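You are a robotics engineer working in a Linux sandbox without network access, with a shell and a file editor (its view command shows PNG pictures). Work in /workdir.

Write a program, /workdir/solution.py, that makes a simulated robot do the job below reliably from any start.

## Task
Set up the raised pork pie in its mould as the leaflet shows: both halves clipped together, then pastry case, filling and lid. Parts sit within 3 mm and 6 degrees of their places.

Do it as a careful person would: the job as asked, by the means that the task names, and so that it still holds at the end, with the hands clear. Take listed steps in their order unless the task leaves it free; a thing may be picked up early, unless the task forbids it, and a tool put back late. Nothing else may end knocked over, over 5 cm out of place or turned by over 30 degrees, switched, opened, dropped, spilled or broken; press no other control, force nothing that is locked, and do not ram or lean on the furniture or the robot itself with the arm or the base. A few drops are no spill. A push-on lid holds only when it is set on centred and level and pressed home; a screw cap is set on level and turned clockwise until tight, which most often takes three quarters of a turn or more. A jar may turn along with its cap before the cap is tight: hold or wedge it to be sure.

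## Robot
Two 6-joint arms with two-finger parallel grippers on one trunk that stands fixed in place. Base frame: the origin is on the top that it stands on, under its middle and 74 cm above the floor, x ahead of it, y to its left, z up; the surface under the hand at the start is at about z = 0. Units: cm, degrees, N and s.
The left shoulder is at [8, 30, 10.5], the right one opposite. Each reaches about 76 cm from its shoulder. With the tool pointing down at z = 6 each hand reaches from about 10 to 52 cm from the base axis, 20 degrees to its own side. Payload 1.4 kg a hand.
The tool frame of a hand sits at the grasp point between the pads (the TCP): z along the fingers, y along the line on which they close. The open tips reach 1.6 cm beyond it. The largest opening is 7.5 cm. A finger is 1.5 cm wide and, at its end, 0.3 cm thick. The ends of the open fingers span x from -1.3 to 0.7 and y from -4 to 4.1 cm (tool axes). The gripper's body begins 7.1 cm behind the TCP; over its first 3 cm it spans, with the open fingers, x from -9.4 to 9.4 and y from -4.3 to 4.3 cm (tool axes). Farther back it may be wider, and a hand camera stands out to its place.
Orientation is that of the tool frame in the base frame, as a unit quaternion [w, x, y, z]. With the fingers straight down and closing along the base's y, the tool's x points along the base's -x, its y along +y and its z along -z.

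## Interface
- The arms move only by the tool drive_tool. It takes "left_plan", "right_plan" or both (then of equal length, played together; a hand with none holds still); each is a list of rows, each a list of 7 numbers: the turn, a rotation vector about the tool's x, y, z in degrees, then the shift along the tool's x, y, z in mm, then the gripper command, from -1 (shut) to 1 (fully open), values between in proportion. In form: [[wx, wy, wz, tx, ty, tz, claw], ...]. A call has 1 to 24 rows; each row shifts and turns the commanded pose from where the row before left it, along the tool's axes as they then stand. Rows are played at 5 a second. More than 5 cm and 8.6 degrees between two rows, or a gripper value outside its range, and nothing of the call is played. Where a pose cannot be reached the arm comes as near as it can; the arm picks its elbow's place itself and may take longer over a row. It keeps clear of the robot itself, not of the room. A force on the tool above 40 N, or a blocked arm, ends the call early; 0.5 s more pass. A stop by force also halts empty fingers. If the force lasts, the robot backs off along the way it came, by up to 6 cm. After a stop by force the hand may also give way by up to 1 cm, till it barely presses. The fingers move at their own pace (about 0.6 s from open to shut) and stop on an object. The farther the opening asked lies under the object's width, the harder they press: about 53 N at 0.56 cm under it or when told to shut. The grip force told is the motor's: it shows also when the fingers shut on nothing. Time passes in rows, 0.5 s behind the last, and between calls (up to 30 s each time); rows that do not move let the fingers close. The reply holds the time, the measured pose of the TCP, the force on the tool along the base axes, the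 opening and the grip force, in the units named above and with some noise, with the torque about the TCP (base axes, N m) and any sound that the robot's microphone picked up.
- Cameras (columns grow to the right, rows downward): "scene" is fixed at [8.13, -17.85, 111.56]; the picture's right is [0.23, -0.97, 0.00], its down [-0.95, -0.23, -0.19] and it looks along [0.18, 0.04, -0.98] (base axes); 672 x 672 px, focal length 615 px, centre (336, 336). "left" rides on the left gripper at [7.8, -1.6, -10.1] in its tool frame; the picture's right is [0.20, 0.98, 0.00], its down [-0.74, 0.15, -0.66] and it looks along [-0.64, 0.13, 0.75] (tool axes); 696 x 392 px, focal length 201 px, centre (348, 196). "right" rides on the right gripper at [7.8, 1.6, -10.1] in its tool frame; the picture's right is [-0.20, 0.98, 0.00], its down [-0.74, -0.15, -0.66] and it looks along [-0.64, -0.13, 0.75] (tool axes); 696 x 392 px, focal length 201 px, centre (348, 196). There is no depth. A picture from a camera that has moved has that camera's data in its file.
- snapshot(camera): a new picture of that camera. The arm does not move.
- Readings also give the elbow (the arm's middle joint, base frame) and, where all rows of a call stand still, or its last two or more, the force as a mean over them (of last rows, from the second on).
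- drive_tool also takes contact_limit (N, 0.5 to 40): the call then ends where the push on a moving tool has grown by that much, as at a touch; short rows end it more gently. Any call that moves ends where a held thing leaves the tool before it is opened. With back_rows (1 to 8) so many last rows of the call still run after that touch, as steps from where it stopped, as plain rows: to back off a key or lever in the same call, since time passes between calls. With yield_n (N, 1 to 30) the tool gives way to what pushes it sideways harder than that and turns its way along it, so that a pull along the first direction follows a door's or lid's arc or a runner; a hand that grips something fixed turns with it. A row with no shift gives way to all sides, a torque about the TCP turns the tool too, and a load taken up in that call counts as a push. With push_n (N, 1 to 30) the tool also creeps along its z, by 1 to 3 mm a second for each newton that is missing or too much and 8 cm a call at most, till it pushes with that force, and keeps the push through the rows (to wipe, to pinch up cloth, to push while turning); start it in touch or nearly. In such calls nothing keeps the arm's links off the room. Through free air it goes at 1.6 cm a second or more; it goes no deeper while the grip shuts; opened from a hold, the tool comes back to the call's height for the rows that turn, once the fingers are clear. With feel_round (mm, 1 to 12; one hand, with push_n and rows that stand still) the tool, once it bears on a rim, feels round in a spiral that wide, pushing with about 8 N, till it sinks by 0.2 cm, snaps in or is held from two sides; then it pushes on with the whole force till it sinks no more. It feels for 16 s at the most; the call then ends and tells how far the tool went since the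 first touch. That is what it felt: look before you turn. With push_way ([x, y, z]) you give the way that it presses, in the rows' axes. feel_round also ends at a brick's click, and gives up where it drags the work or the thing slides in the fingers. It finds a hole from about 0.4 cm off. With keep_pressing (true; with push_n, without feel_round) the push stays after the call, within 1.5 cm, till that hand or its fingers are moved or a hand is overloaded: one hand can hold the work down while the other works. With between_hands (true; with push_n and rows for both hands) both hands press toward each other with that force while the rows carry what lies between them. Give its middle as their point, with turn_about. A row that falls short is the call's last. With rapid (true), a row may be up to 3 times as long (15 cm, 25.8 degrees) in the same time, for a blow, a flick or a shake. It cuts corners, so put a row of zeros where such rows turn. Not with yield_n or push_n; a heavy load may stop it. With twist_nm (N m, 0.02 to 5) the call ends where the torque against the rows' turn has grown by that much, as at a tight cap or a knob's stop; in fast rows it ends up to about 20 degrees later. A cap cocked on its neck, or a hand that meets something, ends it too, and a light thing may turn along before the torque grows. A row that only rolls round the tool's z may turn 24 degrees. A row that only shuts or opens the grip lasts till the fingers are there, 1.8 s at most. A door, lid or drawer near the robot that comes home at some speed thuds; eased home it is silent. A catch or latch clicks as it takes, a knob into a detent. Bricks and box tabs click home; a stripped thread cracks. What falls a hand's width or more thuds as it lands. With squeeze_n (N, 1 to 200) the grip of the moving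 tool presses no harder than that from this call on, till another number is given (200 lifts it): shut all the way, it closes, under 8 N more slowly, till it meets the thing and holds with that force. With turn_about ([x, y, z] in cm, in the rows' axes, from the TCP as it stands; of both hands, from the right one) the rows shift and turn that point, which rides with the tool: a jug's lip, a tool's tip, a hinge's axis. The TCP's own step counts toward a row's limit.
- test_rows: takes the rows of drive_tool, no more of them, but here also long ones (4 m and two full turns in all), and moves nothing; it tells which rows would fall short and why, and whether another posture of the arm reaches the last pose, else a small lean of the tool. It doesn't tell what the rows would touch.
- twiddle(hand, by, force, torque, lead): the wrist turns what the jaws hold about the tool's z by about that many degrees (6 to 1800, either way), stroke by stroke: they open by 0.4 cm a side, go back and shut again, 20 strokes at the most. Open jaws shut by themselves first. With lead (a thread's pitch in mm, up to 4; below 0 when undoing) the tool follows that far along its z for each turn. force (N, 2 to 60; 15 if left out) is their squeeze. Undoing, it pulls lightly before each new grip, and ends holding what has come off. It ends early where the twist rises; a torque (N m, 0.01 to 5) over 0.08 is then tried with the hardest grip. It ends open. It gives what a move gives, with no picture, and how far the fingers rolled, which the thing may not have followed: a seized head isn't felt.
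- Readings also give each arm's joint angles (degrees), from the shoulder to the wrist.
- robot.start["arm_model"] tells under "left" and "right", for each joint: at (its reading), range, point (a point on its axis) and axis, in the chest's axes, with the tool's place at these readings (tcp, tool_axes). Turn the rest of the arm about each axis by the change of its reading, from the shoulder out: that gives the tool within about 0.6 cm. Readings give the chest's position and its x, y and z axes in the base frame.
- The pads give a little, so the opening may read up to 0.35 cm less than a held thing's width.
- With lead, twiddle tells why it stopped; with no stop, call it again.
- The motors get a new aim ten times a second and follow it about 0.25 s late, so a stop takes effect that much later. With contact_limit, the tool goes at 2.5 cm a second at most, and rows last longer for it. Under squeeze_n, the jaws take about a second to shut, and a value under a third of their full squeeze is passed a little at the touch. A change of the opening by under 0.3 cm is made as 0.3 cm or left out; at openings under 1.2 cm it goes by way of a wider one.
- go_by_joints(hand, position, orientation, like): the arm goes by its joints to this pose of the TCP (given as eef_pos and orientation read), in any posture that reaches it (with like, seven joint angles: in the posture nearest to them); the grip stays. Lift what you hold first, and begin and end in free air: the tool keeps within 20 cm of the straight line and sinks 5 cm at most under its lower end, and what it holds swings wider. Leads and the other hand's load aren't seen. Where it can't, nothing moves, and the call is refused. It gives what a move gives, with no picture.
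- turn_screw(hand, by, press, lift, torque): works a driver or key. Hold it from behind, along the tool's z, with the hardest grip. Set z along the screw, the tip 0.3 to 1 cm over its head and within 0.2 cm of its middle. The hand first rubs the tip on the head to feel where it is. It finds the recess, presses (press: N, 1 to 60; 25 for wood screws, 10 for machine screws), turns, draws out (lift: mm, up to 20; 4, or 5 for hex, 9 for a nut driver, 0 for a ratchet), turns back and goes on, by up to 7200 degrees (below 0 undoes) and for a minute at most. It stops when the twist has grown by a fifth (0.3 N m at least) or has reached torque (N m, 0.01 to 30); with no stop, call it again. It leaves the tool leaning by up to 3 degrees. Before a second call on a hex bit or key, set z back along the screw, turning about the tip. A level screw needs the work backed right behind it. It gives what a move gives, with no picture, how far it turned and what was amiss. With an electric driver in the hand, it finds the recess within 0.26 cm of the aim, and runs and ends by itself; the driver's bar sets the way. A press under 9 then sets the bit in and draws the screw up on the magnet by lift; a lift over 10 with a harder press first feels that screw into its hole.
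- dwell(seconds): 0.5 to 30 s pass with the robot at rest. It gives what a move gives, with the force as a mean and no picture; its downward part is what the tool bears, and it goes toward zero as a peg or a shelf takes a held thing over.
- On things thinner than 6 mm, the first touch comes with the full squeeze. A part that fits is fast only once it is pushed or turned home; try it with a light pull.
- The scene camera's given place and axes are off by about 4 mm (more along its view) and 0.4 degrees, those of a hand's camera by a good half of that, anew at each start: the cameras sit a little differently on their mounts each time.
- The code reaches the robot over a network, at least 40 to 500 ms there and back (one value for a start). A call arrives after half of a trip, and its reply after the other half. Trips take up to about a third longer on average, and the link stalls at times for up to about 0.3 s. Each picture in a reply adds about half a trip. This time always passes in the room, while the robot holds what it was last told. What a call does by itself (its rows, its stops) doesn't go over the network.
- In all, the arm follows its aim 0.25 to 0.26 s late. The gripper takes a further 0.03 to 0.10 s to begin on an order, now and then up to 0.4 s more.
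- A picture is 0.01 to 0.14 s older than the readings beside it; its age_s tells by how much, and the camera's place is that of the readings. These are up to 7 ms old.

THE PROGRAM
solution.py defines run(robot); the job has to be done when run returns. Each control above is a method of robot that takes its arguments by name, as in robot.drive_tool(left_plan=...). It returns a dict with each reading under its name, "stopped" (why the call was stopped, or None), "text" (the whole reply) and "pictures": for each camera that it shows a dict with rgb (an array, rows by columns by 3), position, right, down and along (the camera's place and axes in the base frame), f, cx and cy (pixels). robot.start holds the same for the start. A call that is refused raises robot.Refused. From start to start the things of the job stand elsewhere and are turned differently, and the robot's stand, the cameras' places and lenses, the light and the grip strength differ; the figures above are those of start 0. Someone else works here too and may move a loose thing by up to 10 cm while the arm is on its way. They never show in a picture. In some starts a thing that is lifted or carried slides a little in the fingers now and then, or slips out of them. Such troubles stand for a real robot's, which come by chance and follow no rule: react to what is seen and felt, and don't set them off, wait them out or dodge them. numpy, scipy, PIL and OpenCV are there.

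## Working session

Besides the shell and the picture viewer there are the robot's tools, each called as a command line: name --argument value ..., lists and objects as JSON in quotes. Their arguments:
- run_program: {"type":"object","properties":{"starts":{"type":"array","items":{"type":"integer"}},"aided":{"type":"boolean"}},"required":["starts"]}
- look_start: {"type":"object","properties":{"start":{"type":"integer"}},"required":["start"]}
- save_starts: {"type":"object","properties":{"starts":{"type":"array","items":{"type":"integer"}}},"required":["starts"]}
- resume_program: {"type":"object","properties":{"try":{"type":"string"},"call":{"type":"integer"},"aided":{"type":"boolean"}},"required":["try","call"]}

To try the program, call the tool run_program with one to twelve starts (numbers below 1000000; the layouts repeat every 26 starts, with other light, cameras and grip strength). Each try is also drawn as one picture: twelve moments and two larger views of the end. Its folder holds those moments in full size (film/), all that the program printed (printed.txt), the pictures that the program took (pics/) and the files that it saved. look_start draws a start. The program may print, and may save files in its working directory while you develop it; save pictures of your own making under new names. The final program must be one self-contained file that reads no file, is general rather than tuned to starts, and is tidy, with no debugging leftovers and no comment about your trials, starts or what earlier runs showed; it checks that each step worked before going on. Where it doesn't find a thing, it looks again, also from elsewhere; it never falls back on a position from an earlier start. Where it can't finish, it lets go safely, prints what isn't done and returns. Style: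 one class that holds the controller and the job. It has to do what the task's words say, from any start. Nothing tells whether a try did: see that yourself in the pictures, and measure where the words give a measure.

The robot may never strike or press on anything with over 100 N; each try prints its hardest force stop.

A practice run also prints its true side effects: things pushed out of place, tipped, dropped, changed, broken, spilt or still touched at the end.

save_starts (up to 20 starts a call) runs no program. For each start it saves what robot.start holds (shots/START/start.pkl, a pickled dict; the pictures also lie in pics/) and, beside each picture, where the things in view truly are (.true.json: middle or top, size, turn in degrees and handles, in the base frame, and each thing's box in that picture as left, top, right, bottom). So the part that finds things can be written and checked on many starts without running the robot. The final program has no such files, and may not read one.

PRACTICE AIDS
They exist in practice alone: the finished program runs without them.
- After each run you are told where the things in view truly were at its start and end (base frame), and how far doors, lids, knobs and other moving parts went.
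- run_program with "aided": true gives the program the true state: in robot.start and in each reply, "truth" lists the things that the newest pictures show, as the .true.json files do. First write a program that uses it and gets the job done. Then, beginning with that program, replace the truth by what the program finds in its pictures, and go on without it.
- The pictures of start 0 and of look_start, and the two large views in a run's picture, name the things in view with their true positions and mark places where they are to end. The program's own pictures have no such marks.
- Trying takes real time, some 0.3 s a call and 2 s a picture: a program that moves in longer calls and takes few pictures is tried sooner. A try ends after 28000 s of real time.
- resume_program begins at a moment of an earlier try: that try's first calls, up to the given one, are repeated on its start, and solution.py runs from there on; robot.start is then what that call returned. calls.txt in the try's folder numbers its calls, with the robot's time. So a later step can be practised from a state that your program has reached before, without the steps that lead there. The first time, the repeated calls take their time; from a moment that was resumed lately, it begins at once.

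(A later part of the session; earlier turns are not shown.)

```bash
cd /workdir; cat src/c_vision.py; cat src/b_shapes.py | sed -n 150,312p
```

```text
# ---------------------------------------------------------------- pictures

def white_balance(rgb):
    """Gains that make the light, nearly colourless parts of a picture grey."""
    pixels = rgb[::4, ::4].reshape(-1, 3).astype(np.float32)
    bright = pixels.max(1)
    pale = pixels[(bright > 70) & (bright < 245) & (pixels.min(1) > 0.65 * bright)]
    gains = np.median(pale.mean(1, keepdims=True) / pale, axis=0) if len(pale) > 50 else np.ones(3)
    return gains.astype(np.float32)


def view_of(picture, gains):
    """A picture with its camera.

    `riders` (in the camera's frame) and `blockers` hide what is behind them; a `mask` does, too.
    """
    pose = frame(picture['position'])
    u, _, w = np.linalg.svd(np.array([picture['right'], picture['down'], picture['along']]).T)
    pose[:3, :3] = u @ w
    image = cv2.GaussianBlur(picture['rgb'].astype(np.float32) * gains, (0, 0), 0.6)
    return Record(pose=pose, focal=picture['f'], image=image, riders=[], blockers=[], mask=None,
                  centre=np.array([picture['cx'], picture['cy']]) - 0.5)


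def pixels_of(view, points):
    """Where points of the camera's frame lie in the picture."""
    return points[..., :2] / np.maximum(points[..., 2:], 0.5) * view.focal + view.centre


def sample(image, pixels):
    pixels = pixels.astype(np.float32)
    return cv2.remap(image, pixels[..., 0], pixels[..., 1], cv2.INTER_LINEAR,
                     borderMode=cv2.BORDER_REPLICATE)


def hidden_by(mesh, pose, points):
    """Which points lie behind the mesh; both are given in the camera's frame."""
    hidden = np.zeros(len(points), bool)
    near = norm(np.cross(unit(points), apply(pose, mesh.middle))) < mesh.radius
    if near.any():
        facing = mesh.normals @ inv(pose)[:3, 3] - mesh.levels > 1e-3
        triangles = apply(pose, mesh.corners)[mesh.faces[facing]]
        shares = np.linalg.inv(triangles.transpose(0, 2, 1)).reshape(-1, 3) @ points[near].T
        shares = shares.reshape(len(triangles), 3, near.sum())
        behind = shares.sum(1) > 1 + 0.12 / norm(points[near])
        hidden[near] = ((shares.min(1) > 0) & behind).any(0)
    return hidden


def in_sight(view, points, blockers):
    """Which points of the room show in the picture."""
    to_camera = inv(view.pose)
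    points = apply(to_camera, points)
    pixels = pixels_of(view, points)
    limits = np.array(view.image.shape[1::-1]) - 4
    shown = (points[:, 2] > 2) & (pixels > 3).all(1) & (pixels < limits).all(1)
    if view.mask is not None:
        shown[shown] = view.mask[tuple(pixels[shown].round().astype(int).T[::-1])] > 0
    for mesh, pose in view.riders + [(mesh, to_camera @ pose) for mesh, pose in blockers]:
        shown[shown] = ~hidden_by(mesh, pose, points[shown])
    return shown


def outline(view, mesh, pose, step=3.0):
    """Points, `step` pixels apart, and directions along the edges that face the camera."""
    eye = apply(inv(pose), view.pose[:3, 3])
    facing = (mesh.normals @ eye > mesh.levels)[mesh.sides]
    drawn = facing[:, 0] != facing[:, 1]
    if not mesh.rim_only:
        drawn |= mesh.sharp & facing.any(1)
    starts, ends = mesh.corners[mesh.edges[drawn]].transpose(1, 0, 2)
    lengths = norm(ends - starts) * view.focal / np.maximum(norm((starts + ends) / 2 - eye), 8)
    along = np.r_[0, np.cumsum(lengths)]
    marks = np.arange(step / 2, along[-1], step)
    edge = np.searchsorted(along, marks) - 1
    points = starts[edge] + ((marks - along[edge]) / lengths[edge])[:, None] * (ends - starts)[edge]
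    directions = unit(ends - starts)[edge]
    outward = mesh.normals[mesh.sides[drawn]].sum(1)[edge]
    directions[(np.cross(points - eye, directions) * outward).sum(1) < 0] *= -1
    unhidden = ~hidden_by(mesh, inv(view.pose) @ pose, apply(inv(view.pose) @ pose, points))
    return points[unhidden], directions[unhidden]


def edge_normals(view, pose, points, directions):
    """The outline's points in the camera's frame, and its outward normals in the picture."""
    pose = inv(view.pose) @ pose
    points = apply(pose, points)
    return points, unit(np.cross(points, directions @ pose[:3, :3].T)[:, :2])


def nearest_edges(view, pixels, normals, reach, cue):
    """How far along each normal the best edge lies, and how clear it is (0 to 1)."""
    steps = np.arange(-2 * reach - 3, 2 * reach + 3.01, 0.5)
    line = pixels[:, None] + steps[:, None] * normals[:, None]
    aside = normals[:, None, ::-1] * (1, -1)
    colours = sum(sample(view.image, line + side * aside) for side in (-1, 0, 1)) / 3
    slope = norm(colours[:, 2:] - colours[:, :-2])
    before, here, after = slope[:, 2:-4], slope[:, 3:-3], slope[:, 4:-2]
    clarity = here / (here + 8) * ((here >= before) & (here > after) & (here > 2.5))
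    if cue:
        clarity = clarity * cue(colours[:, :-8], colours[:, 8:])
    steps = steps[4:-4]
    best = np.arange(len(pixels)), (clarity * np.exp(-0.5 * (steps / reach) ** 2)).argmax(1)
    curve = np.minimum(before[best] - 2 * here[best] + after[best], -1e-3)
    between = np.clip(0.25 * (before[best] - after[best]) / curve, -0.25, 0.25)
    return steps[best[1]] + between, clarity[best]


def body(mesh, pose, doubt, pivot=None, start=None):
    """An unknown pose: `doubt` is its spread along and about the axes of the pivot frame."""
    if pivot is None:
        pivot = frame(apply(pose, mesh.middle))
    return Record(mesh=mesh, guess=pose, pose=pose if start is None else start, pivot=pivot,
                  weight=1 / np.square(doubt), support=0.0, shown=0.0, agreement=np.zeros(0),
                  rates=np.zeros((0, 6)))


def pixel_rates(view, mover, points, normals):
    """How far the points move along the normals for each cm and degree of the mover."""
    to_pivot = inv(mover.pivot) @ view.pose
    rates = np.c_[normals, -(normals * points[:, :2]).sum(1) / points[:, 2]]
    rates = rates * (view.focal / points[:, 2:]) @ to_pivot[:3, :3].T
    return np.c_[rates, np.radians(np.cross(apply(to_pivot, points), rates))]


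def fit(view, bodies, reaches, camera=None):
    """Moves the bodies, and the camera if it is given as one, till outlines and edges agree.

    Each body is left with its `support` by edges and the share of its outline that is `shown`.
    """
    movers = bodies + ([camera] if camera else [])
    weights = np.concatenate([mover.weight for mover in movers])
    for turn, reach in enumerate(reaches):
        if turn % 3 == 0:
            for one in bodies:
                points, directions = outline(view, one.mesh, one.pose)
                others = [(other.mesh, other.pose) for other in bodies if other is not one]
                shown = in_sight(view, apply(one.pose, points), view.blockers + others)
                one.outline = points[shown], directions[shown]
                one.shown, one.support = shown.sum() / max(len(shown), 1), 0.0
        seen, rates, offsets, clarities = [], [], [], []
        for index, one in enumerate(bodies):
            if len(one.outline[0]) < 4:
                continue
            points, normals = edge_normals(view, one.pose, *one.outline)
            offset, clarity = nearest_edges(view, pixels_of(view, points), normals, reach,
                                            one.mesh.cue)
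            rate = np.zeros((len(points), len(weights)))
            rate[:, 6 * index:6 * index + 6] = pixel_rates(view, one, points, normals)
            if camera:
                rate[:, -6:] = -pixel_rates(view, camera, points, normals)
            seen.append(one)
            rates.append(rate)
            offsets.append(offset)
            clarities.append(clarity)
        if not seen:
            return
        rate, offset, clarity = (np.concatenate(rows) for rows in (rates, offsets, clarities))
        strays = [inv(mover.pivot) @ mover.pose @ inv(mover.guess) @ mover.pivot for mover in movers]
        stray = np.concatenate([np.r_[pose[:3, 3], rotvec(pose)] for pose in strays])
        step = np.zeros(len(weights))
        for scale in (1, 0.6, 0.4):
            trust = clarity / (reach * (1 + ((offset - rate @ step) / (scale * reach)) ** 2)) ** 2
            step = np.linalg.solve((rate.T * trust) @ rate + np.diag(weights),
                                   (rate.T * trust) @ offset - weights * stray)
        for mover, move in zip(movers, step.reshape(-1, 6)):
            mover.pose = mover.pivot @ frame(move[:3], move[3:]) @ inv(mover.pivot) @ mover.pose
        if camera:
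            view.pose = camera.pose
        for one, rate, offset, clarity in zip(seen, rates, offsets, clarities):
            one.agreement = clarity * np.exp(-0.5 * ((offset - rate @ step) / 0.7) ** 2)
            one.support, one.rates = one.agreement.mean(), rate


def tint_share(view, kind, pose):
    """How much of what shows of a thing at this pose has its colour."""
    points = apply(pose, kind.mesh.middle + 0.92 * (kind.points[::7] - kind.mesh.middle))
    points = points[in_sight(view, points, view.blockers)]
    if not len(points):
        return 0.0
    pixels = pixels_of(view, apply(inv(view.pose), points))
    return float(kind.tint(sample(view.image, pixels[None])).mean())


def unexplained(view, known, board):
    """A mask of the picture without the known things, the board's border and other long lines."""
    mask = np.ones(view.image.shape[:2], np.float32)
    to_camera = inv(view.pose)
    for mesh, pose in view.riders + [(mesh, to_camera @ pose) for mesh, pose in known]:
        corners = apply(pose, mesh.corners)
        if corners[:, 2].min() > 1:
            hull = cv2.convexHull(pixels_of(view, corners).round().astype(np.int32))
            cv2.fillConvexPoly(mask, hull, 0)
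    border = apply(to_camera @ board, outline(view, BOARD_ROUGH, board, step=1.5)[0])
    for pixel in pixels_of(view, border[border[:, 2] > 1]).round().astype(int).tolist():
        cv2.circle(mask, pixel, 1, 0, -1)
    length = 17 * view.focal / min(norm((board - view.pose)[:3, 3]), 1.3 * view.pose[2, 3])
    lines = cv2.HoughLinesP(cv2.Canny(np.clip(view.image, 0, 255).astype(np.uint8), 25, 50), 1,
                            math.pi / 720, int(0.5 * length), None, length, 6)
    for x0, y0, x1, y1 in [] if lines is None else lines.reshape(-1, 4).tolist():
        cv2.line(mask, (x0, y0), (x1, y1), 0, 2)
    return cv2.erode(mask, np.ones((3, 3)))


def edge_maps(view, blur):
    """How clear the edges are in each of eight directions."""
    dx, dy = (cv2.Sobel(view.image, cv2.CV_32F, *order) / 8 for order in ((1, 0), (0, 1)))
    slopes = np.array([norm(dx * math.cos(angle) + dy * math.sin(angle))
                       for angle in np.arange(8) * math.pi / 8])
    strongest = slopes.max(0) + 1e-6
    clarity = ramp(slopes / strongest, 0.75, 0.97) * ramp(strongest, 2, 16) ** 0.7 * view.mask
    return np.array([cv2.GaussianBlur(layer, (0, 0), blur) for layer in clarity.astype(np.float32)])


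def likely_poses(view, kind, spots, spacing, at_rest, count):
    """The poses near the spots, standing or lying, that best explain edges and colours."""
    to_camera = inv(view.pose)
    scale = view.focal / norm(np.mean(spots, axis=0) - view.pose[:3, 3])
    edges = edge_maps(view, blur=max(1.0, 0.22 * scale))
    tint = kind.tint(view.image) * view.mask
    limits = np.array(tint.shape[::-1]) - 1

    def lookup(points, offsets):
        pixels = pixels_of(view, points + (offsets @ to_camera[:3, :3].T)[:, None])
        return tuple(np.clip(pixels.round().astype(int), 0, limits).transpose(2, 0, 1)[::-1])

    promise = (cv2.GaussianBlur(edges.sum(0), (0, 0), 2 * scale)
               * cv2.GaussianBlur(tint, (0, 0), 2 * scale))
    promise = promise[lookup(apply(to_camera, [(0, 0, 3)]), spots)][:, 0]
    edges -= 0.7 * edges.mean(0)
    grid = square_grid(spacing / 2, 0.4)
    inner = kind.points[::len(kind.points) // 25]
    found = []
    for spot, rest in itertools.product(spots[np.argsort(-promise)[:4 * count]], kind.rests):
        for yaw in range(0, 360 // len(kind.twins if rest[2, 2] > 0.5 else kind.flips), 10):
            flat = frame(spot, (0, 0, yaw)) @ rest @ frame(-kind.centre)
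            poses = [at_rest(kind, flat)]
            if spacing > 2 and not is_flat(poses[0]):
                poses.append(shift(z=BOARD_TOP - apply(flat, kind.mesh.corners)[:, 2].min()) @ flat)
            for pose in poses:
                points, normals = edge_normals(view, pose, *outline(view, kind.mesh, pose, 0.6 * scale))
                layers = np.round(np.arctan2(*normals.T[::-1]) * 8 / math.pi).astype(int) % 8
                scores = edges[(layers, *lookup(points, grid))].sum(1) / max(len(points), 1)
                scores *= 0.1 + tint[lookup(apply(to_camera @ pose, inner), grid)].mean(1)
                found.append((scores.max(), frame(grid[scores.argmax()]) @ pose))
    best = []
    for _, pose in sorted(found, key=lambda entry: -entry[0]):
        if all(gap > 1.5 or angle > 25 for gap, angle in (apart(pose, other) for other in best)):
            best.append(pose)
            if len(best) == count:
                break
    return best


def rated_fit(view, kind, guess, doubt, reach):
    """A guess refined by edges up to `reach` cm off, with a `rating` between 0 and 1."""
    scale = view.focal / norm(guess[:3, 3] - view.pose[:3, 3])
    found = body(kind.mesh, guess, doubt)
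    fit(view, [found], np.maximum(1, reach * scale * np.array([1, 0.7, 0.5, 0.3, 0.15, 0])))
    found.tinted = min(1, tint_share(view, kind, found.pose) / kind.tinted)
    found.rating = found.support * min(1, found.shown / 0.6) * found.tinted
    return found


def clip_looks(view, pose):
    """How well a clip at this pose explains the dark slot and the pale cap in the picture."""
    pose = inv(view.pose) @ pose
    end = np.sign(inv(pose)[0, 3])
    stripes = [np.linspace((0.8 * end, y, 2.5), (0.8 * end, y, 4.8), 8) for y in (0, -0.45, 0.45)]
    middle, *sides = sample(view.image, pixels_of(view, apply(pose, stripes))).mean((1, 2)) + 1
    cap = sample(view.image, pixels_of(view, apply(pose, [oblong(-0.65, 0.65, -0.45, 0.45, 5.6)])))
    pale = ramp(cap[..., 1] / (cap[..., 0] + 1), 0.55, 0.75) * is_brass(cap)
    return 0.2 * pale.mean() - 0.15 * end * ramp(1 - middle / min(sides), 0.08, 0.3)

                 [oval(r, r, z, 6) for r, z in [(0.97, 1.3), (0.97, 2.8), (0.64, 2.8), (0.64, 1.31)]],
                 crease=80)


def finger_mesh(side, margin=0.0):
    sections = [(1.59 + margin, -0.48, 0.33, 0.31), (1.44, -0.77, 0.57, 0.24),
                (-0.4, -2.24, 0.55, 0.57), (-2, -3.27, 0.67, 0.91), (-4, -4.73, 0.64, 1.82)]
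    if margin:
        sections.append((-7, -9, 1.1, 2))
    return solid([oblong(back - margin, front + margin, 0, side * (thick + margin), z)
                  for z, back, front, thick in sections], cue=finger_border, rim_only=True)


FINGERTIPS = np.array([(-0.6, 0, 1.6), (0.45, 0, 1.6)])


def hand_boxes(opening):
    """Low and high corners of boxes that enclose the fingers, body, camera and wrist."""
    boxes = [(-9.9, 1.4, -4.4, 4.4, -12, -6.5), (1.4, 10.2, -4, 4, -13, -7),
             (-9, 0, -4.5, 4.5, -22, -12)]
    for back, thick, z0, z1 in [(-1.1, 0.33, 1, 1.6), (-1.7, 0.45, 0.3, 1), (-2.2, 0.6, -0.4, 0.3),
                                (-3.3, 0.9, -2, -0.4), (-4.8, 1.8, -4, -2), (-7, 2, -5.5, -4),
                                (-9.6, 2, -8, -5.5)]:
        near, far = opening / 2, opening / 2 + thick
        boxes += [(back, 0.65, near, far, z0, z1), (back, 0.65, -far, -near, z0, z1)]
    boxes = np.array(boxes)
    return boxes[:, 0::2], boxes[:, 1::2]


def box_gap(low, high, points):
    """Distance from the nearest point to the nearest box, counted up to 3 cm."""
    points = points[((points > low.min(0) - 3) & (points < high.max(0) + 3)).all(1)][:, None]
    return norm(np.maximum(0, np.maximum(low - points, points - high))).min(initial=3)


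def meets_itself(arm, tool):
    """Whether the gripper's body or its camera comes too near the arm's foot or upper arm."""
    upper = links_at(arm, joints_for(arm, tool))[0]
    low, high = hand_boxes(0)
    for link, length, margins in ((upper, 21, (4.9, 2.2)), (frame(arm.foot), -10.5, (7.9, 3.5))):
        axis = apply(inv(tool) @ link, np.linspace((0, 0, 0), length * UP, 12))
        gaps = norm(np.maximum(0, np.maximum(low[:2] - axis[:, None], axis[:, None] - high[:2])))
        if (gaps < margins).any():
            return True
    return False


ON_ITS_SIDE, ON_ITS_BACK = spin(x=90), spin(x=-90)
LEANS = (-10, 0, -20, 10, -30, -45, 20, 32)


def pinches(point, across, depth, width, opening, cost=0, leans=LEANS):
    """Ways to close the fingers along the heading `across`, `depth` deep below a top point."""
    side_view = np.array([(back + share * (0.57 - back), 0, z) for share in (0, 1)
                          for z in np.arange(1.5, -2, -0.05) for back in [0.8 * z - 1.92]])
    grips = []
    for lean, turn in itertools.product(leans, (-90, 90)):
        tool = POINTING_DOWN @ spin(y=lean)
        x, _, z = apply(tool, side_view).T
        touching = x[z < z.min() + depth]
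        tool[:3, 3] = -(touching.min() + touching.max()) / 2, 0, -z.min() - depth
        grips.append(Record(pose=frame(point, (0, 0, across + turn)) @ tool, width=width,
                            opening=opening, cost=cost + ((lean + 8) / 15) ** 2, rest=None))
    return grips


def end_pinches(mesh, depth, x=0.0, rest=ON_ITS_SIDE):
    """Ways to take a thing that has fallen over by its top and its foot."""
    length, top = mesh.size[2], apply(rest, mesh.corners)[:, 2].max()
    grips = pinches((x, apply(rest, mesh.middle)[1], top), 90, depth, length, length + 2)
    return [Record(**{**vars(grip), 'pose': inv(rest) @ grip.pose}) for grip in grips]


def clip_sides(along, leans, stays_lying):
    """Ways to take a clip, so far along from its foot, as it lies on one of its long faces."""
    grips = []
    for roll, width, height in [(0, 1.2, 1.6), (90, 1.6, 1.2), (180, 1.2, 1.6), (270, 1.6, 1.2)]:
        rest = spin(y=90) @ spin(z=roll)
        for grip in pinches((along, 0, height / 2), 90, height - 0.4, width, width + 1.6,
                            20 * stays_lying, leans):
            grip.pose, grip.rest = inv(rest) @ grip.pose, rest if stays_lying else None
            grips.append(grip)
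    return grips


def half_grips():
    grips = []
    for angle, cost in [(90, 0), (70, 2), (110, 2), (50, 6), (130, 6)]:
        c, s = math.cos(math.radians(angle)), math.sin(math.radians(angle))
        across = math.degrees(math.atan2(s / 3.2, c / 4.6))
        grips += pinches((4.6 * c, 3.2 * s, 5.2), across, 2.2, 0.2, 2.6, cost)
    return grips


def kind(name, mesh, tint, reversible=False, **traits):
    """What all things of one sort share.

    twins, flips: turns that leave it looking the same; rests: its turns standing and fallen over;
    grips, spare_grips: poses of the tool on it; lying_grips: those to stand it up with;
    turning_grips: those to lay it down at another heading with; squeeze: their force in N;
    topple: a tilt from which it falls onto its foot;
    mouth, drop: its heights over its place where it enters and where it is let go;
    leeway: how well it has to be lined up; play: the spread of its pose in the fingers;
    tolerance: the misfit in cm and degrees from which it is corrected;
    allowance: what is added to its rating in its place, for edges that are faint there.
    """
    defaults = dict(twins=[np.eye(4), spin(z=180)], tinted=0.8, rests=[np.eye(4)], grips=[],
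                    lying_grips=[], spare_grips=[], turning_grips=[], tolerance=(0.25, 4.5),
                    allowance=0.1)
    points = surface_points(mesh)
    return Record(name=name, mesh=mesh, tint=tint, points=points, centre=points.mean(0),
                  flips=[np.eye(4)] + reversible * [shift(z=mesh.size[2]) @ spin(y=180)],
                  **{**defaults, **traits})


BOARD_TOP = 1.5
BOARD = solid(block(-27.88, 27.88, -13.88, 13.88, 1.49, BOARD_TOP), cue=board_border, rim_only=True)
BOARD_ROUGH = solid(block(-28, 28, -14, 14, 0, BOARD_TOP), rim_only=True,
                    cue=lambda inside, outside: is_red(inside) * (1 - is_red(outside)))
FINGERS = {side: finger_mesh(side) for side in (1, -1)}
FINGER_COVERS = {side: finger_mesh(side, margin=0.15) for side in (1, -1)}
HAND_COVER = solid(block(-9.6, 1.2, -5.6, 5.6, -21, -5.6))
LINK_COVER = solid(block(-5.5, 5.5, -5.5, 5.5, -5, 30))
FOOT_COVER = solid(block(-5, 5, -5.5, 5.5, -10.5, 0), block(-5, 5, -11, 11, -10.5, -10))
POLE = solid([oval(r, r, z, 12) + (x, 0, 0) for x, z, r in [
    (0, 0, 5.5), (0, 6, 5.5), (0, 6.1, 3), (0, 12, 3), (-16.5, 55.5, 3), (-12, 70, 5)]])

PLATE_MESH = solid([rounded(8, 4.5, z, 2) for z in (0.29, 0.3)], cue=plate_border, rim_only=True)
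HALF_MESH = half_mesh()
CASE_MESH = solid(ovals((4.18, 2.78, 0), (4.38, 2.98, 0.2), (4.38, 2.98, 5.6), (4, 2.6, 5.6),
                        (4, 2.6, 0.5)), crease=50)
FILLING_MESH = solid(ovals((3.09, 1.72, 0), (3.64, 2.27, 0.5), (3.64, 2.27, 3.55),
                           (3.14, 1.77, 4.1)), cue=meat_border, rim_only=True)

BASE = kind('mould base', PLATE_MESH, lambda colour: 1 - is_red(colour))
HALF = kind('mould half', HALF_MESH, is_steel, reversible=True, twins=[np.eye(4)],
            rests=[np.eye(4), ON_ITS_SIDE, ON_ITS_BACK], grips=half_grips(),
            lying_grips=end_pinches(HALF_MESH, 0.9) + [
                grip for x in (-5.3, 5.3) for grip in end_pinches(HALF_MESH, 0.9, x, ON_ITS_BACK)],
            squeeze=200, topple=21, mouth=0.5, drop=0.1, play=(0.03, 0.03, 0.04, 2.5, 2, 1))
CLIP = kind('mould clip', clip_mesh(), is_brass, twins=[np.eye(4)], tinted=0.3,
            rests=[np.eye(4), spin(y=90)], grips=pinches((0, 0, 5.6), 90, 1.8, 1.2, 3),
            lying_grips=[grip for grip in clip_sides(4.5, (-37, -32), False) if grip.pose[2, 2] < 0],
            turning_grips=(clip_sides(2.8, (-10, 5, -25), True) + clip_sides(1.1, (-37, -10), True)
                           + clip_sides(4.5, (-10,), True)),
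            squeeze=200, mouth=5.2, drop=0.25, leeway=0.14, play=(0.03, 0.03, 0.06, 1, 1, 1),
            tolerance=(0.21, 4.5))
CASE = kind('pastry case', CASE_MESH, is_pastry, rests=[np.eye(4), ON_ITS_SIDE],
            grips=pinches((0, 0, 5.6), 90, 1.4, 6, 7.5), lying_grips=end_pinches(CASE_MESH, 1.6),
            squeeze=5, topple=20, mouth=4.9, drop=1.1, leeway=0.1,
            play=(0.3, 0.05, 0.3, 1.5, 2, 3), tolerance=(0.5, 10), allowance=-0.1)
FILLING = kind('pork filling', FILLING_MESH, is_meat, reversible=True,
               rests=[np.eye(4), ON_ITS_SIDE], grips=pinches((0, 0, 4.1), 90, 1.5, 4.54, 6.6),
               spare_grips=pinches((0, 0, 4.1), 0, 1.9, 7.28, 7.5, cost=8),
               lying_grips=end_pinches(FILLING_MESH, 1.6), squeeze=5, topple=28, mouth=5.1,
               drop=2.7, leeway=0.15, play=(0.3, 0.05, 0.3, 1.5, 0.5, 2), tolerance=(0.9, 20),
               allowance=0.3)
LID = kind('pastry lid', lid_mesh(), is_pastry,
           grips=[grip for across in (90, 30, 150)
                  for grip in pinches((0, 0, 2.8), across, 1.2, 1.9, 4)],
           squeeze=3, mouth=0.7, drop=0.2, leeway=0.1, play=(0.03, 0.03, 0.06, 1.5, 1.5, 2),
           tolerance=(0.19, 4.5))
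```

```bash
cd /workdir; cat src/e_move.py src/f_plan.py
```

```text
    # ------------------------------------------------------------ moving

    def play(self, hand, aims, **options):
        """Drives a hand through joint aims, a row for each."""
        aims, claw = np.clip(aims, JOINT_LOW + 1, JOINT_HIGH - 1), hand.opening / 3.75 - 1
        poses = [tool_at(hand.arm, aim) for aim in [hand.aim, *aims]]
        steps = [inv(before) @ after for before, after in zip(poses, poses[1:])]
        rows = [[*rotvec(step).tolist(), *(10 * step[:3, 3]).tolist(), claw] for step in steps]
        for first in range(0, len(rows), 24):
            try:
                reply = self.robot.drive_tool(**{hand.side + '_plan': rows[first:first + 24]},
                                              **options)
            except self.robot.Refused as refusal:
                raise Setback(f'a move was refused: {refusal}') from None
            hand.aim = aims[min(first + 24, len(aims)) - 1]
            for each in self.hands:
                self.take_readings(each, reply)
            stop = reply['stopped'] or ''
            if stop:
                hand.aim = hand.read - hand.sag
            if hand.part and ('left the tool' in stop or hand.width < 0.5 * hand.grip.width):
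                lost = self.leave_hand(hand)
                lost.pose, lost.dropped = None, True
                raise Setback(f'the {lost.kind.name} has slipped out')
            if 'left the tool' in stop:
                self.play(hand, aims[norm(aims - hand.aim).argmin():], **options)
                return
            if stop:
                raise Setback(f'a move was stopped: {stop}')

    @staticmethod
    def leave_hand(hand):
        """Notes that the held part has left the fingers here, and gives it."""
        part, hand.part = hand.part, None
        part.pose = part.left_at = hand.pose @ hand.hold
        part.fell = None
        return part

    def arrive(self, hand, aims, target, way, free):
        """Plays aims that bring joints to a target; in free air, notes how far off they stop."""
        steps, last = [], hand.aim
        for aim in aims + [aims[-1], aims[-1], aims[-1] - 0.5 * way * FRICTION]:
            distance, angle = apart(tool_at(hand.arm, last), tool_at(hand.arm, aim))
            steps += list(np.linspace(last, aim, 2 + int(max(distance / 4.4, angle / 7.6)))[1:])
            last = aim
        self.play(hand, steps)
        if free:
            telling = (np.abs(way) > 0.95) & (aims[-1] > JOINT_LOW + 1) & (aims[-1] < JOINT_HIGH - 1)
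            sag = hand.sag + 0.7 * telling * (hand.read - target)
            hand.sag = np.clip(sag, hand.usual_sag - 0.7, hand.usual_sag + 0.7)

    def glide(self, hand, *goals, pace=2.5, free=True, offset=None):
        """Moves the tool through poses at about `pace` cm a row, leading each joint's friction.

        On the way, the offset of the hand's readings goes over into the one that is given.
        """
        targets, leads, start = [], [], hand.pose
        for goal in goals:
            turn = joints_for(hand.arm, goal) - joints_for(hand.arm, start)
            distance, angle = apart(start, goal)
            shares = eased(max(distance, max(angle, *np.abs(turn)) / 1.9), pace,
                           1.15 if pace < 1.5 else 1.6)
            way = np.tanh(turn / 0.4)
            targets += [joints_for(hand.arm, pose)
                        for pose in poses_between(hand.arm, start, goal, shares)]
            leads += [way * FRICTION] * len(shares)
            start = goal
        offset = hand.offset if offset is None else offset
        targets = targets - np.linspace(hand.offset, offset, len(targets))
        self.arrive(hand, list(targets - hand.sag + leads), targets[-1], way, free)
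        self.locate(hand, tool_at(hand.arm, hand.read + offset))

    @staticmethod
    def key_points(hand, pose):
        """Where it matters with the tool at this pose: the held part's foot, or the fingertips."""
        if not hand.part:
            return apply(pose, [(1.5, 0, 1), (-2.5, 0, 1), (0, 2, 1), (0, -2, 1), (0, 0, -5)])
        long, wide, _ = hand.part.kind.mesh.size / 2
        points = [(long, 0, 0), (-long, 0, 0), (0, wide, 0), (0, -wide, 0), (0, 0, 6)]
        return apply(pose @ hand.hold, hand.part.kind.mesh.middle * (1, 1, 0) + points)

    def misses(self, hand, pose, goal, tolerance):
        """Errors of the key points, in tolerances; these are given as (level, height)."""
        errors = self.key_points(hand, goal) - self.key_points(hand, pose)
        return errors * np.outer((1, 1, 1, 1, 0.3), 1 / np.array(tolerance)[[0, 0, 1]])

    def joint_effects(self, hand, pose, tolerance=(1, 1)):
        """What a degree of each joint does to the key points, in tolerances."""
        joints = joints_for(hand.arm, pose)
        return 10 * np.stack([self.misses(hand, pose, tool_at(hand.arm, joints + 0.1 * one), tolerance)
                              for one in np.eye(6)], axis=-1)

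    def best_turn(self, hand, goal, tolerance, choices):
        """The turn of the first choice of joints that comes close to the goal, else of the last."""
        misses = self.misses(hand, hand.pose, goal, tolerance).ravel()
        effects = self.joint_effects(hand, hand.pose, tolerance).reshape(-1, 6)
        for joints in map(list, choices):
            turn = np.zeros(6)
            turn[joints] = np.linalg.lstsq(effects[:, joints], misses, rcond=None)[0]
            if norm((misses - effects @ turn).reshape(-1, 3)).max() < 0.6:
                break
        return turn

    def nudge(self, hand, turn, away=UP, free=True, run_up=RUN_UP):
        """Turns some joints a little. Each comes in from the side that lies `away` from harm.

        With no such side, they turn straight from where they are.
        """
        clearing = -turn if away is None else away @ self.joint_effects(hand, hand.pose)[:4].mean(0)
        way = np.where(clearing > 0.03, -1, 1) * (np.abs(turn) > 0.08)
        back = np.minimum(turn * way, 0) - RUN_UP - FRICTION
        start = np.where((way != 0) & (turn * way < run_up), hand.read + way * back - hand.sag,
                         hand.aim)
        end = np.where(way != 0, hand.read + turn + way * FRICTION - hand.sag, hand.aim)
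        aims = [*np.linspace(hand.aim, start, 3)[1:],
                *np.linspace(start, end, 3 + int(np.abs(end - start).max() / 0.6))]
        self.arrive(hand, aims, hand.read + turn, way, free)

    def settle(self, hand, goal, tolerance, away=UP):
        """Brings the tool to a near pose by the readings, with as few joints as will do."""
        choices = sorted((joints for size in range(1, 7)
                          for joints in itertools.combinations(range(6), size)),
                         key=lambda joints: sum((3, 2, 2.5, 1, 1, 0.5)[i] for i in joints))
        for _ in range(3):
            if norm(self.misses(hand, hand.pose, goal, tolerance)).max() < 1:
                return
            self.nudge(hand, self.best_turn(hand, goal, tolerance, choices), away)

    def short_of(self, hand, goal, step, joints):
        """The pose from which these joints alone shift the key points by `step` to the goal."""
        turn = np.zeros(6)
        effects = self.joint_effects(hand, goal)[:4].mean(0)
        turn[joints] = np.linalg.lstsq(effects[:, joints], step, rcond=0.1)[0]
        return tool_at(hand.arm, joints_for(hand.arm, goal) - turn)

    def dip(self, hand, depth, run_up=RUN_UP):
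        """Lowers the tool by the shoulder alone, which keeps it from straying sideways."""
        turn = self.best_turn(hand, shift(z=-depth) @ hand.pose, (1, 0.02), [SHOULDER])
        self.nudge(hand, turn, free=False, run_up=run_up)

    def set_fingers(self, hand, opening, rows=2, **options):
        hand.opening = min(opening, 7.5)
        self.play(hand, [hand.aim] * rows, **options)

    # ------------------------------------------------------------ keeping clear

    def obstacles(self, hand, leave_out=()):
        """Points on everything that this hand has to keep clear of."""
        clouds = [apply(part.pose, part.kind.points) for part in self.standing(leave_out)]
        clouds += [apply(self.board, BOARD_POINTS), POLE_POINTS]
        other = self.other(hand)
        *links, tool = links_at(other.arm, other.read + other.offset)
        clouds += [apply(link, LINK_POINTS) for link in links[:2]] + [other.arm.foot + FOOT_POINTS]
        clouds.append(apply(tool @ shift(x=-1, z=-26), LINK_POINTS * (1.8, 1, 1)))
        return np.vstack(clouds)

    def clearance(self, hand, tool, opening, obstacles):
        """The least gap between the hand and the obstacles, the top and the leaflet behind."""
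        low, high = hand_boxes(opening)
        corners = apply(tool, np.vstack([np.where(pick, low, high)
                                         for pick in itertools.product((0, 1), repeat=3)]))
        along, behind, height = apply(inv(self.board), corners).T
        to_leaflet = (17.2 + 0.36 * height - behind)[np.abs(along) < 28].min(initial=3)
        elbow = links_at(hand.arm, joints_for(hand.arm, tool))[1][:3, 3]
        return min(box_gap(low, high, apply(inv(tool), obstacles)), to_leaflet,
                   (height - self.ground(corners)).min(), norm(elbow[:2]) - 9,
                   -1 if meets_itself(hand.arm, tool) else 3)

    def load_clearance(self, mesh, pose, obstacles):
        """The least gap between a carried part and the obstacles or the top."""
        corners = apply(pose, mesh.corners)
        low, high = mesh.corners.min(0, keepdims=True), mesh.corners.max(0, keepdims=True)
        return min(box_gap(low, high, apply(inv(pose), obstacles)),
                   (corners[:, 2] - self.ground(corners)).min())

    def travel(self, hand, goal):
        """Goes to a pose over the lowest way that is clear."""
        obstacles, arm = self.obstacles(hand), hand.arm

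        def raised(pose, height, radius=None):
            pose = shift(z=max(0, height - pose[2, 3])) @ pose
            away = unit((pose[:3, 3] - arm.foot)[:2])
            if radius:
                pose[:2, 3] = arm.foot[:2] + radius * away
            for _ in range(8):
                if meets_itself(arm, pose):
                    pose[:2, 3] += away
            return within_reach(arm, pose)

        def room_along(way):
            least = math.inf
            for start, end in zip(way, way[1:]):
                shares = np.linspace(0, 1, 3 + int(np.dot(apart(start, end), (0.5, 0.12))))
                for pose in poses_between(arm, start, end, shares):
                    least = min(least, 1.3 + 0.2 * slack(arm, pose),
                                self.clearance(hand, pose, max(hand.width, hand.opening), obstacles))
                    if hand.part:
                        least = min(least, self.load_clearance(hand.mesh, pose @ hand.hold, obstacles))
                    if least < 0.3:
                        return least
            return least

        lowest, best, most = min(hand.pose[2, 3], goal[2, 3]) if hand.part else 12.5, None, 0.3
        for height, radius in itertools.product(np.arange(min(lowest, 25), 26, 1.5), (None, 27)):
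            way = [raised(hand.pose, height), raised(goal, height)]
            if radius:
                way[1:1] = raised(hand.pose, height, radius), raised(goal, height, radius)
            room = room_along(way)
            if room > most:
                best, most = [hand.pose, *way, goal], room
            if room > 1.2:
                break
        if best is None:
            raise Setback('there is no clear way')
        stops = [end for start, end in zip(best, best[1:]) if sum(apart(start, end)) > 0.1]
        if stops:
            self.sweep(hand, stops)

    def sweep(self, hand, stops):
        self.glide(hand, *stops, pace=2 if hand.part else 3.5,
                   offset=self.expected_offset(hand, stops[-1]))
        hand.usual_sag = hand.sag

    @staticmethod
    def expected_offset(hand, goal):
        """How the readings will be off at a far pose, by how they were off in like postures."""
        if not hand.sightings:
            return hand.offset
        read = joints_for(hand.arm, goal) - hand.offset
        reads, offsets, errors = map(np.array, zip(*hand.sightings))
        weights = (8 + norm((reads - read) * (1, 1, 1, 0.5, 0.5, 0.3))) ** -4
        pose = tool_at(hand.arm, read + np.average(offsets, 0, weights))
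        shifted = tool_at(hand.arm, read)[:3, 3] + np.average(errors, 0, weights)
        pose[:3, 3] = (pose[:3, 3] + shifted) / 2
        return joints_for(hand.arm, pose) - read

    @staticmethod
    def beside_foot(hand, bearing):
        """A pose high over the top, swung outward from straight ahead by the bearing."""
        turn = (0, 0, bearing * np.sign(hand.arm.foot[1]))
        return frame(hand.arm.foot, turn) @ shift(x=27, z=6) @ POINTING_DOWN

    def choose_berth(self, hand, view):
        """Finds where a parked arm hides least of the top from the scene camera."""
        spots = apply(self.board, [(x, y, 2) for x in range(-36, 37, 3) for y in range(-21, 22, 3)])

        def merit(bearing):
            covers = self.arm_covers(hand, joints_for(hand.arm, self.beside_foot(hand, bearing)))
            return in_sight(view, spots, covers).sum() - 0.01 * bearing

        hand.berth = self.beside_foot(hand, max((100, 115, 130), key=merit))

    def park(self, hand):
        if apart(hand.pose, hand.berth)[0] > 5:
            self.travel(hand, hand.berth)

    # ------------------------------------------------------------ planning

    def placed(self, sort):
        return [part for part in self.parts if part.kind is sort and part.placed]

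    def middle_of(self, poses):
        """The mean place and heading of things that lie in line with the base, at its foot."""
        poses = [inv(self.base.pose) @ pose for pose in poses]
        turn = np.mean([(heading(pose) + 90) % 180 - 90 for pose in poses])
        return self.base.pose @ frame(np.mean(poses, axis=0)[:3, 3] * (1, 1, 0), (0, 0, turn))

    def seats(self, part):
        """The poses at which a part goes in, given how the parts before it stand."""
        sort = part.kind
        guides = self.placed(HALF) if sort in (CLIP, CASE) else [self.base] + (
            self.placed(HALF) * 2 if sort is HALF else self.placed(CASE))
        middle = self.middle_of([guide.pose for guide in guides or [self.base]])
        seats = [middle @ spin(z=turn) @ PLACES[sort.name] for turn in (0, 180)]
        rivals = [other for other in self.standing([part])
                  if other.kind is sort and self.is_at_mould(other)]
        return [seat for seat in seats if all(apart(seat, other.pose)[1] > 90 for other in rivals)]

    def place_near(self, sort, pose):
        """The leaflet's place for a thing that is near it."""
        return min((self.base.pose @ spin(z=turn) @ PLACES[sort.name] for turn in (0, 180)),
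                   key=lambda place: apart(place, pose)[1])

    def misfit(self, part):
        """How far a part's middle is from its place, and how far it is turned."""
        middle = frame(part.kind.mesh.middle)
        return apart(self.place_near(part.kind, part.pose) @ middle, part.pose @ middle)

    @staticmethod
    def strain(hand, poses, margin):
        """A cost for working near the joints' limits; infinite within the margin of one."""
        least = math.inf
        for pose in poses:
            least = min(least, slack(hand.arm, pose))
            if least < margin:
                return math.inf
        return 25 / (least + 1)

    def seat_strain(self, hand, sort, hold, seat, margin=5):
        heights = (sort.mouth + 0.8, sort.drop)
        return self.strain(hand, (shift(z=up) @ seat @ inv(hold) for up in heights), margin)

    @staticmethod
    def way_out(tool):
        """The steepest way up along the faces of the fingers."""
        return unit(UP - tool[2, 1] * tool[:3, 1])

    def backed_off(self, tool, distance):
        return frame(distance * self.way_out(tool)) @ tool

    @staticmethod
    def drawn_back(tool):
        """A tool that lies on its side, drawn level off what it has held."""
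        return frame(-4 * unit(tool[:3, 2] * (1, 1, 0))) @ tool

    def takes(self, pose, grips, margin=5, rolls=(0, -7, 7, -14, 14)):
        """The reachable ways to take hold of a part at this pose, the best first."""
        takes = []
        for hand, grip in itertools.product(self.hands, grips):
            for roll in rolls:
                on_part = grip.pose @ frame((0, 0, 1), (roll, 0, 0)) @ shift(z=-1)
                tool = pose @ on_part
                if tool[2, 2] > -0.4:
                    break
                cost = self.strain(hand, (tool, self.backed_off(tool, 2.5)), margin)
                if cost < math.inf:
                    cost += grip.cost + (roll / 3) ** 2 + sum(grip is one for one in self.tried_grips)
                    takes.append(Record(hand=hand, grip=grip, on_part=on_part, cost=cost))
                    break
        return sorted(takes, key=lambda take: take.cost)

    def has_room(self, hand, tool, opening, obstacles, gap=0.3):
        return all(self.clearance(hand, self.backed_off(tool, up), opening, obstacles) > gap
                   for up in (0, 2.5))

    def ways_to_seat(self, part, pose, margin=5, **choice):
        """The takes from which the part can go straight to a seat, the best first."""
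        sort, seats, ways = part.kind, self.seats(part), []
        for take in self.takes(pose, sort.grips, margin, **choice):
            for seat in seats:
                hold = inv(take.grip.pose)
                cost = take.cost + self.seat_strain(take.hand, sort, hold, seat, margin)
                if cost < math.inf:
                    ways.append(Record(**{**vars(take), 'cost': cost, 'seat': seat}))
        return sorted(ways, key=lambda way: way.cost)

    def free_spots(self, part, obstacles):
        """Places on the board where the part can stand for a while, the roomiest first."""
        spots = apply(self.board, [(x, y, BOARD_TOP) for x in range(-24, 25, 3)
                                   for y in range(-12, 13, 3)])
        upright = obstacles[(obstacles[:, 2] > BOARD_TOP + 0.2) & (obstacles[:, 2] < 12), :2]
        room = np.array([norm(upright - spot[:2]).min() for spot in spots])
        return [spots[i] for i in np.argsort(-room) if room[i] > part.kind.mesh.size[1] / 2 + 1.5]

    def stopovers(self, part, hand, grip, hold):
        """Poses to stand a held part at, each with the pose to let it go at."""
        sort, obstacles = part.kind, self.obstacles(hand, [part])
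        upright = obstacles[obstacles[:, 2] > BOARD_TOP + 0.2]
        low, high = sort.mesh.corners.min(0, keepdims=True), sort.mesh.corners.max(0, keepdims=True)
        by_its_ends = abs(hold[1, 2]) > 0.8
        lean = -math.copysign(sort.topple, hold[2, 1]) if by_its_ends else 0
        extra, gap = (0.7, 0.1) if by_its_ends else (2, 0.4 if grip.rest is None else 0.1)
        stance = (np.eye(4) if grip.rest is None else grip.rest) @ frame(-sort.mesh.middle)
        stance[2, 3] -= apply(stance, sort.mesh.corners)[:, 2].min()
        for spot, yaw in itertools.product(self.free_spots(part, obstacles), range(0, 360, 20)):
            rest = frame(spot, (0, 0, yaw)) @ stance
            release = rest @ spin(x=lean)
            release[2, 3] += spot[2] + 0.2 * by_its_ends - apply(release, sort.mesh.corners)[:, 2].min()
            tool = release @ inv(hold)
            leaving = shift(z=2) @ (self.drawn_back(tool) if by_its_ends else tool)
            if (self.strain(hand, (tool, shift(z=2) @ tool), 7) < math.inf
                    and slack(hand.arm, leaving) > 2
                    and self.on_level_ground(sort, rest, 0.8 if sort is HALF else 1.8)
                    and box_gap(low, high, apply(inv(rest), upright)) > 1.5
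                    and self.has_room(hand, tool, grip.width + extra, obstacles, gap)):
                yield rest, release

    def on_level_ground(self, sort, pose, margin):
        spokes = sort.mesh.corners - sort.mesh.middle
        points = sort.mesh.corners + margin * unit(spokes * (1, 1, 0))
        return np.ptp(self.ground(apply(pose, points))) == 0

    def is_roomy(self, take, pose, obstacles, gap=0.3):
        return self.has_room(take.hand, pose @ take.on_part, take.grip.opening,
                             obstacles[take.hand.side], gap)

    def straight_way(self, part, pose, obstacles, **choice):
        """The best take from which a part at this pose can go straight to a seat, or None."""
        sort = part.kind
        for way in self.ways_to_seat(part, pose, **choice):
            tool = shift(z=sort.drop) @ way.seat @ way.grip.pose
            if self.is_roomy(way, pose, obstacles) and self.clearance(
                    way.hand, tool, way.grip.width + 0.8, obstacles[way.hand.side]) > 0.05:
                return way
        return None

    def good_stopover(self, part, hand, grip, hold):
        """A pose to let the held part go at, from which it can be taken to its seat; or None."""
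        obstacles = {each.side: self.obstacles(each, [part]) for each in self.hands}
        for rest, release in self.stopovers(part, hand, grip, hold):
            if (self.straight_way(part, rest, obstacles, margin=8, rolls=(0,)) if grip.rest is None
                    else any(self.is_roomy(take, rest, obstacles, 0.1)
                             for take in self.takes(rest, part.kind.lying_grips, 12, (0,)))):
                return release
        return None

    def tell_ends_apart(self, part):
        """Takes a lying part to have fallen away from where it stood, or else off the board."""
        centre = apply(part.pose, part.kind.centre)
        if part.fell is None and part.left_at is not None:
            part.fell = unit(centre - apply(part.left_at, part.kind.mesh.middle * (1, 1, 0)))
        elif part.fell is None:
            place = apply(inv(self.board), centre)[:2]
            axis = np.argmax(np.abs(place) - (28, 14))
            part.fell = self.board[:3, axis] * np.sign(place[axis])
        poses = [part.pose @ twin @ flip for twin in part.kind.twins for flip in part.kind.flips]
        part.pose = max(poses, key=lambda pose: pose[:3, 2] @ part.fell + 2 * pose[2, 1])
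        part.fell = part.pose[:3, 2]

    def stands_plainly(self, part):
        """Whether it is sure how a part stands. The filling's outline tells little of its tilt."""
        return part.kind is not FILLING or (is_flat(part.pose)
                                            and self.on_level_ground(FILLING, part.pose, 0.8))

    def truing_take(self, part, obstacles):
        """The take at a part's place whose fingers best push it there as they shut; or None."""
        place = self.place_near(part.kind, part.pose)
        error = apply(part.pose - place, part.kind.centre)
        takes = [take for take in self.takes(place, part.kind.grips, rolls=(0,))
                 if self.is_roomy(take, place, obstacles, 0.1)]

        def cost(take):
            askew = norm(np.cross(error, (place @ take.on_part)[:3, 1]))
            return take.cost + 30 * askew + 0.15 * apart(take.hand.pose, place)[0]

        return min(takes, default=None, key=cost)

    def choose_take(self, part):
        """How to take a part: for its seat if that can be, else for a stopover; or None."""
        sort = part.kind
        obstacles = {hand.side: self.obstacles(hand, [part]) for hand in self.hands}
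        if self.is_down(part):
            return self.truing_take(part, obstacles)
        if tilt(part.pose) > 55:
            self.tell_ends_apart(part)
            grips = sort.lying_grips + sort.turning_grips
        else:
            way = self.stands_plainly(part) and self.straight_way(part, part.pose, obstacles)
            if way:
                return way
            grips = sort.grips + sort.spare_grips
        for margin, gap in ((5, 0.2), (2, 0.05)):
            for take in self.takes(part.pose, grips, margin):
                if self.is_roomy(take, part.pose, obstacles, gap) and self.good_stopover(
                        part, take.hand, take.grip, inv(take.grip.pose)) is not None:
                    take.seat = None
                    return take
        return None

    def lookout(self, part, take):
        """The hand to look at a part with, and its pose: over the take, if there is one."""
        if take:
            hand, pose = take.hand, self.backed_off(part.pose @ take.on_part, 6)
        else:
            centre = apply(part.pose, part.kind.centre)
            hand = min(self.hands, key=lambda hand: norm(centre - hand.arm.foot))
            x, y, _ = centre - hand.arm.foot
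            pose = (frame(hand.arm.foot, (0, 0, math.degrees(math.atan2(y, x))))
                    @ shift(x=np.clip(math.hypot(x, y), 20, 52), z=2) @ POINTING_DOWN)
        return hand, within_reach(hand.arm, pose)
```

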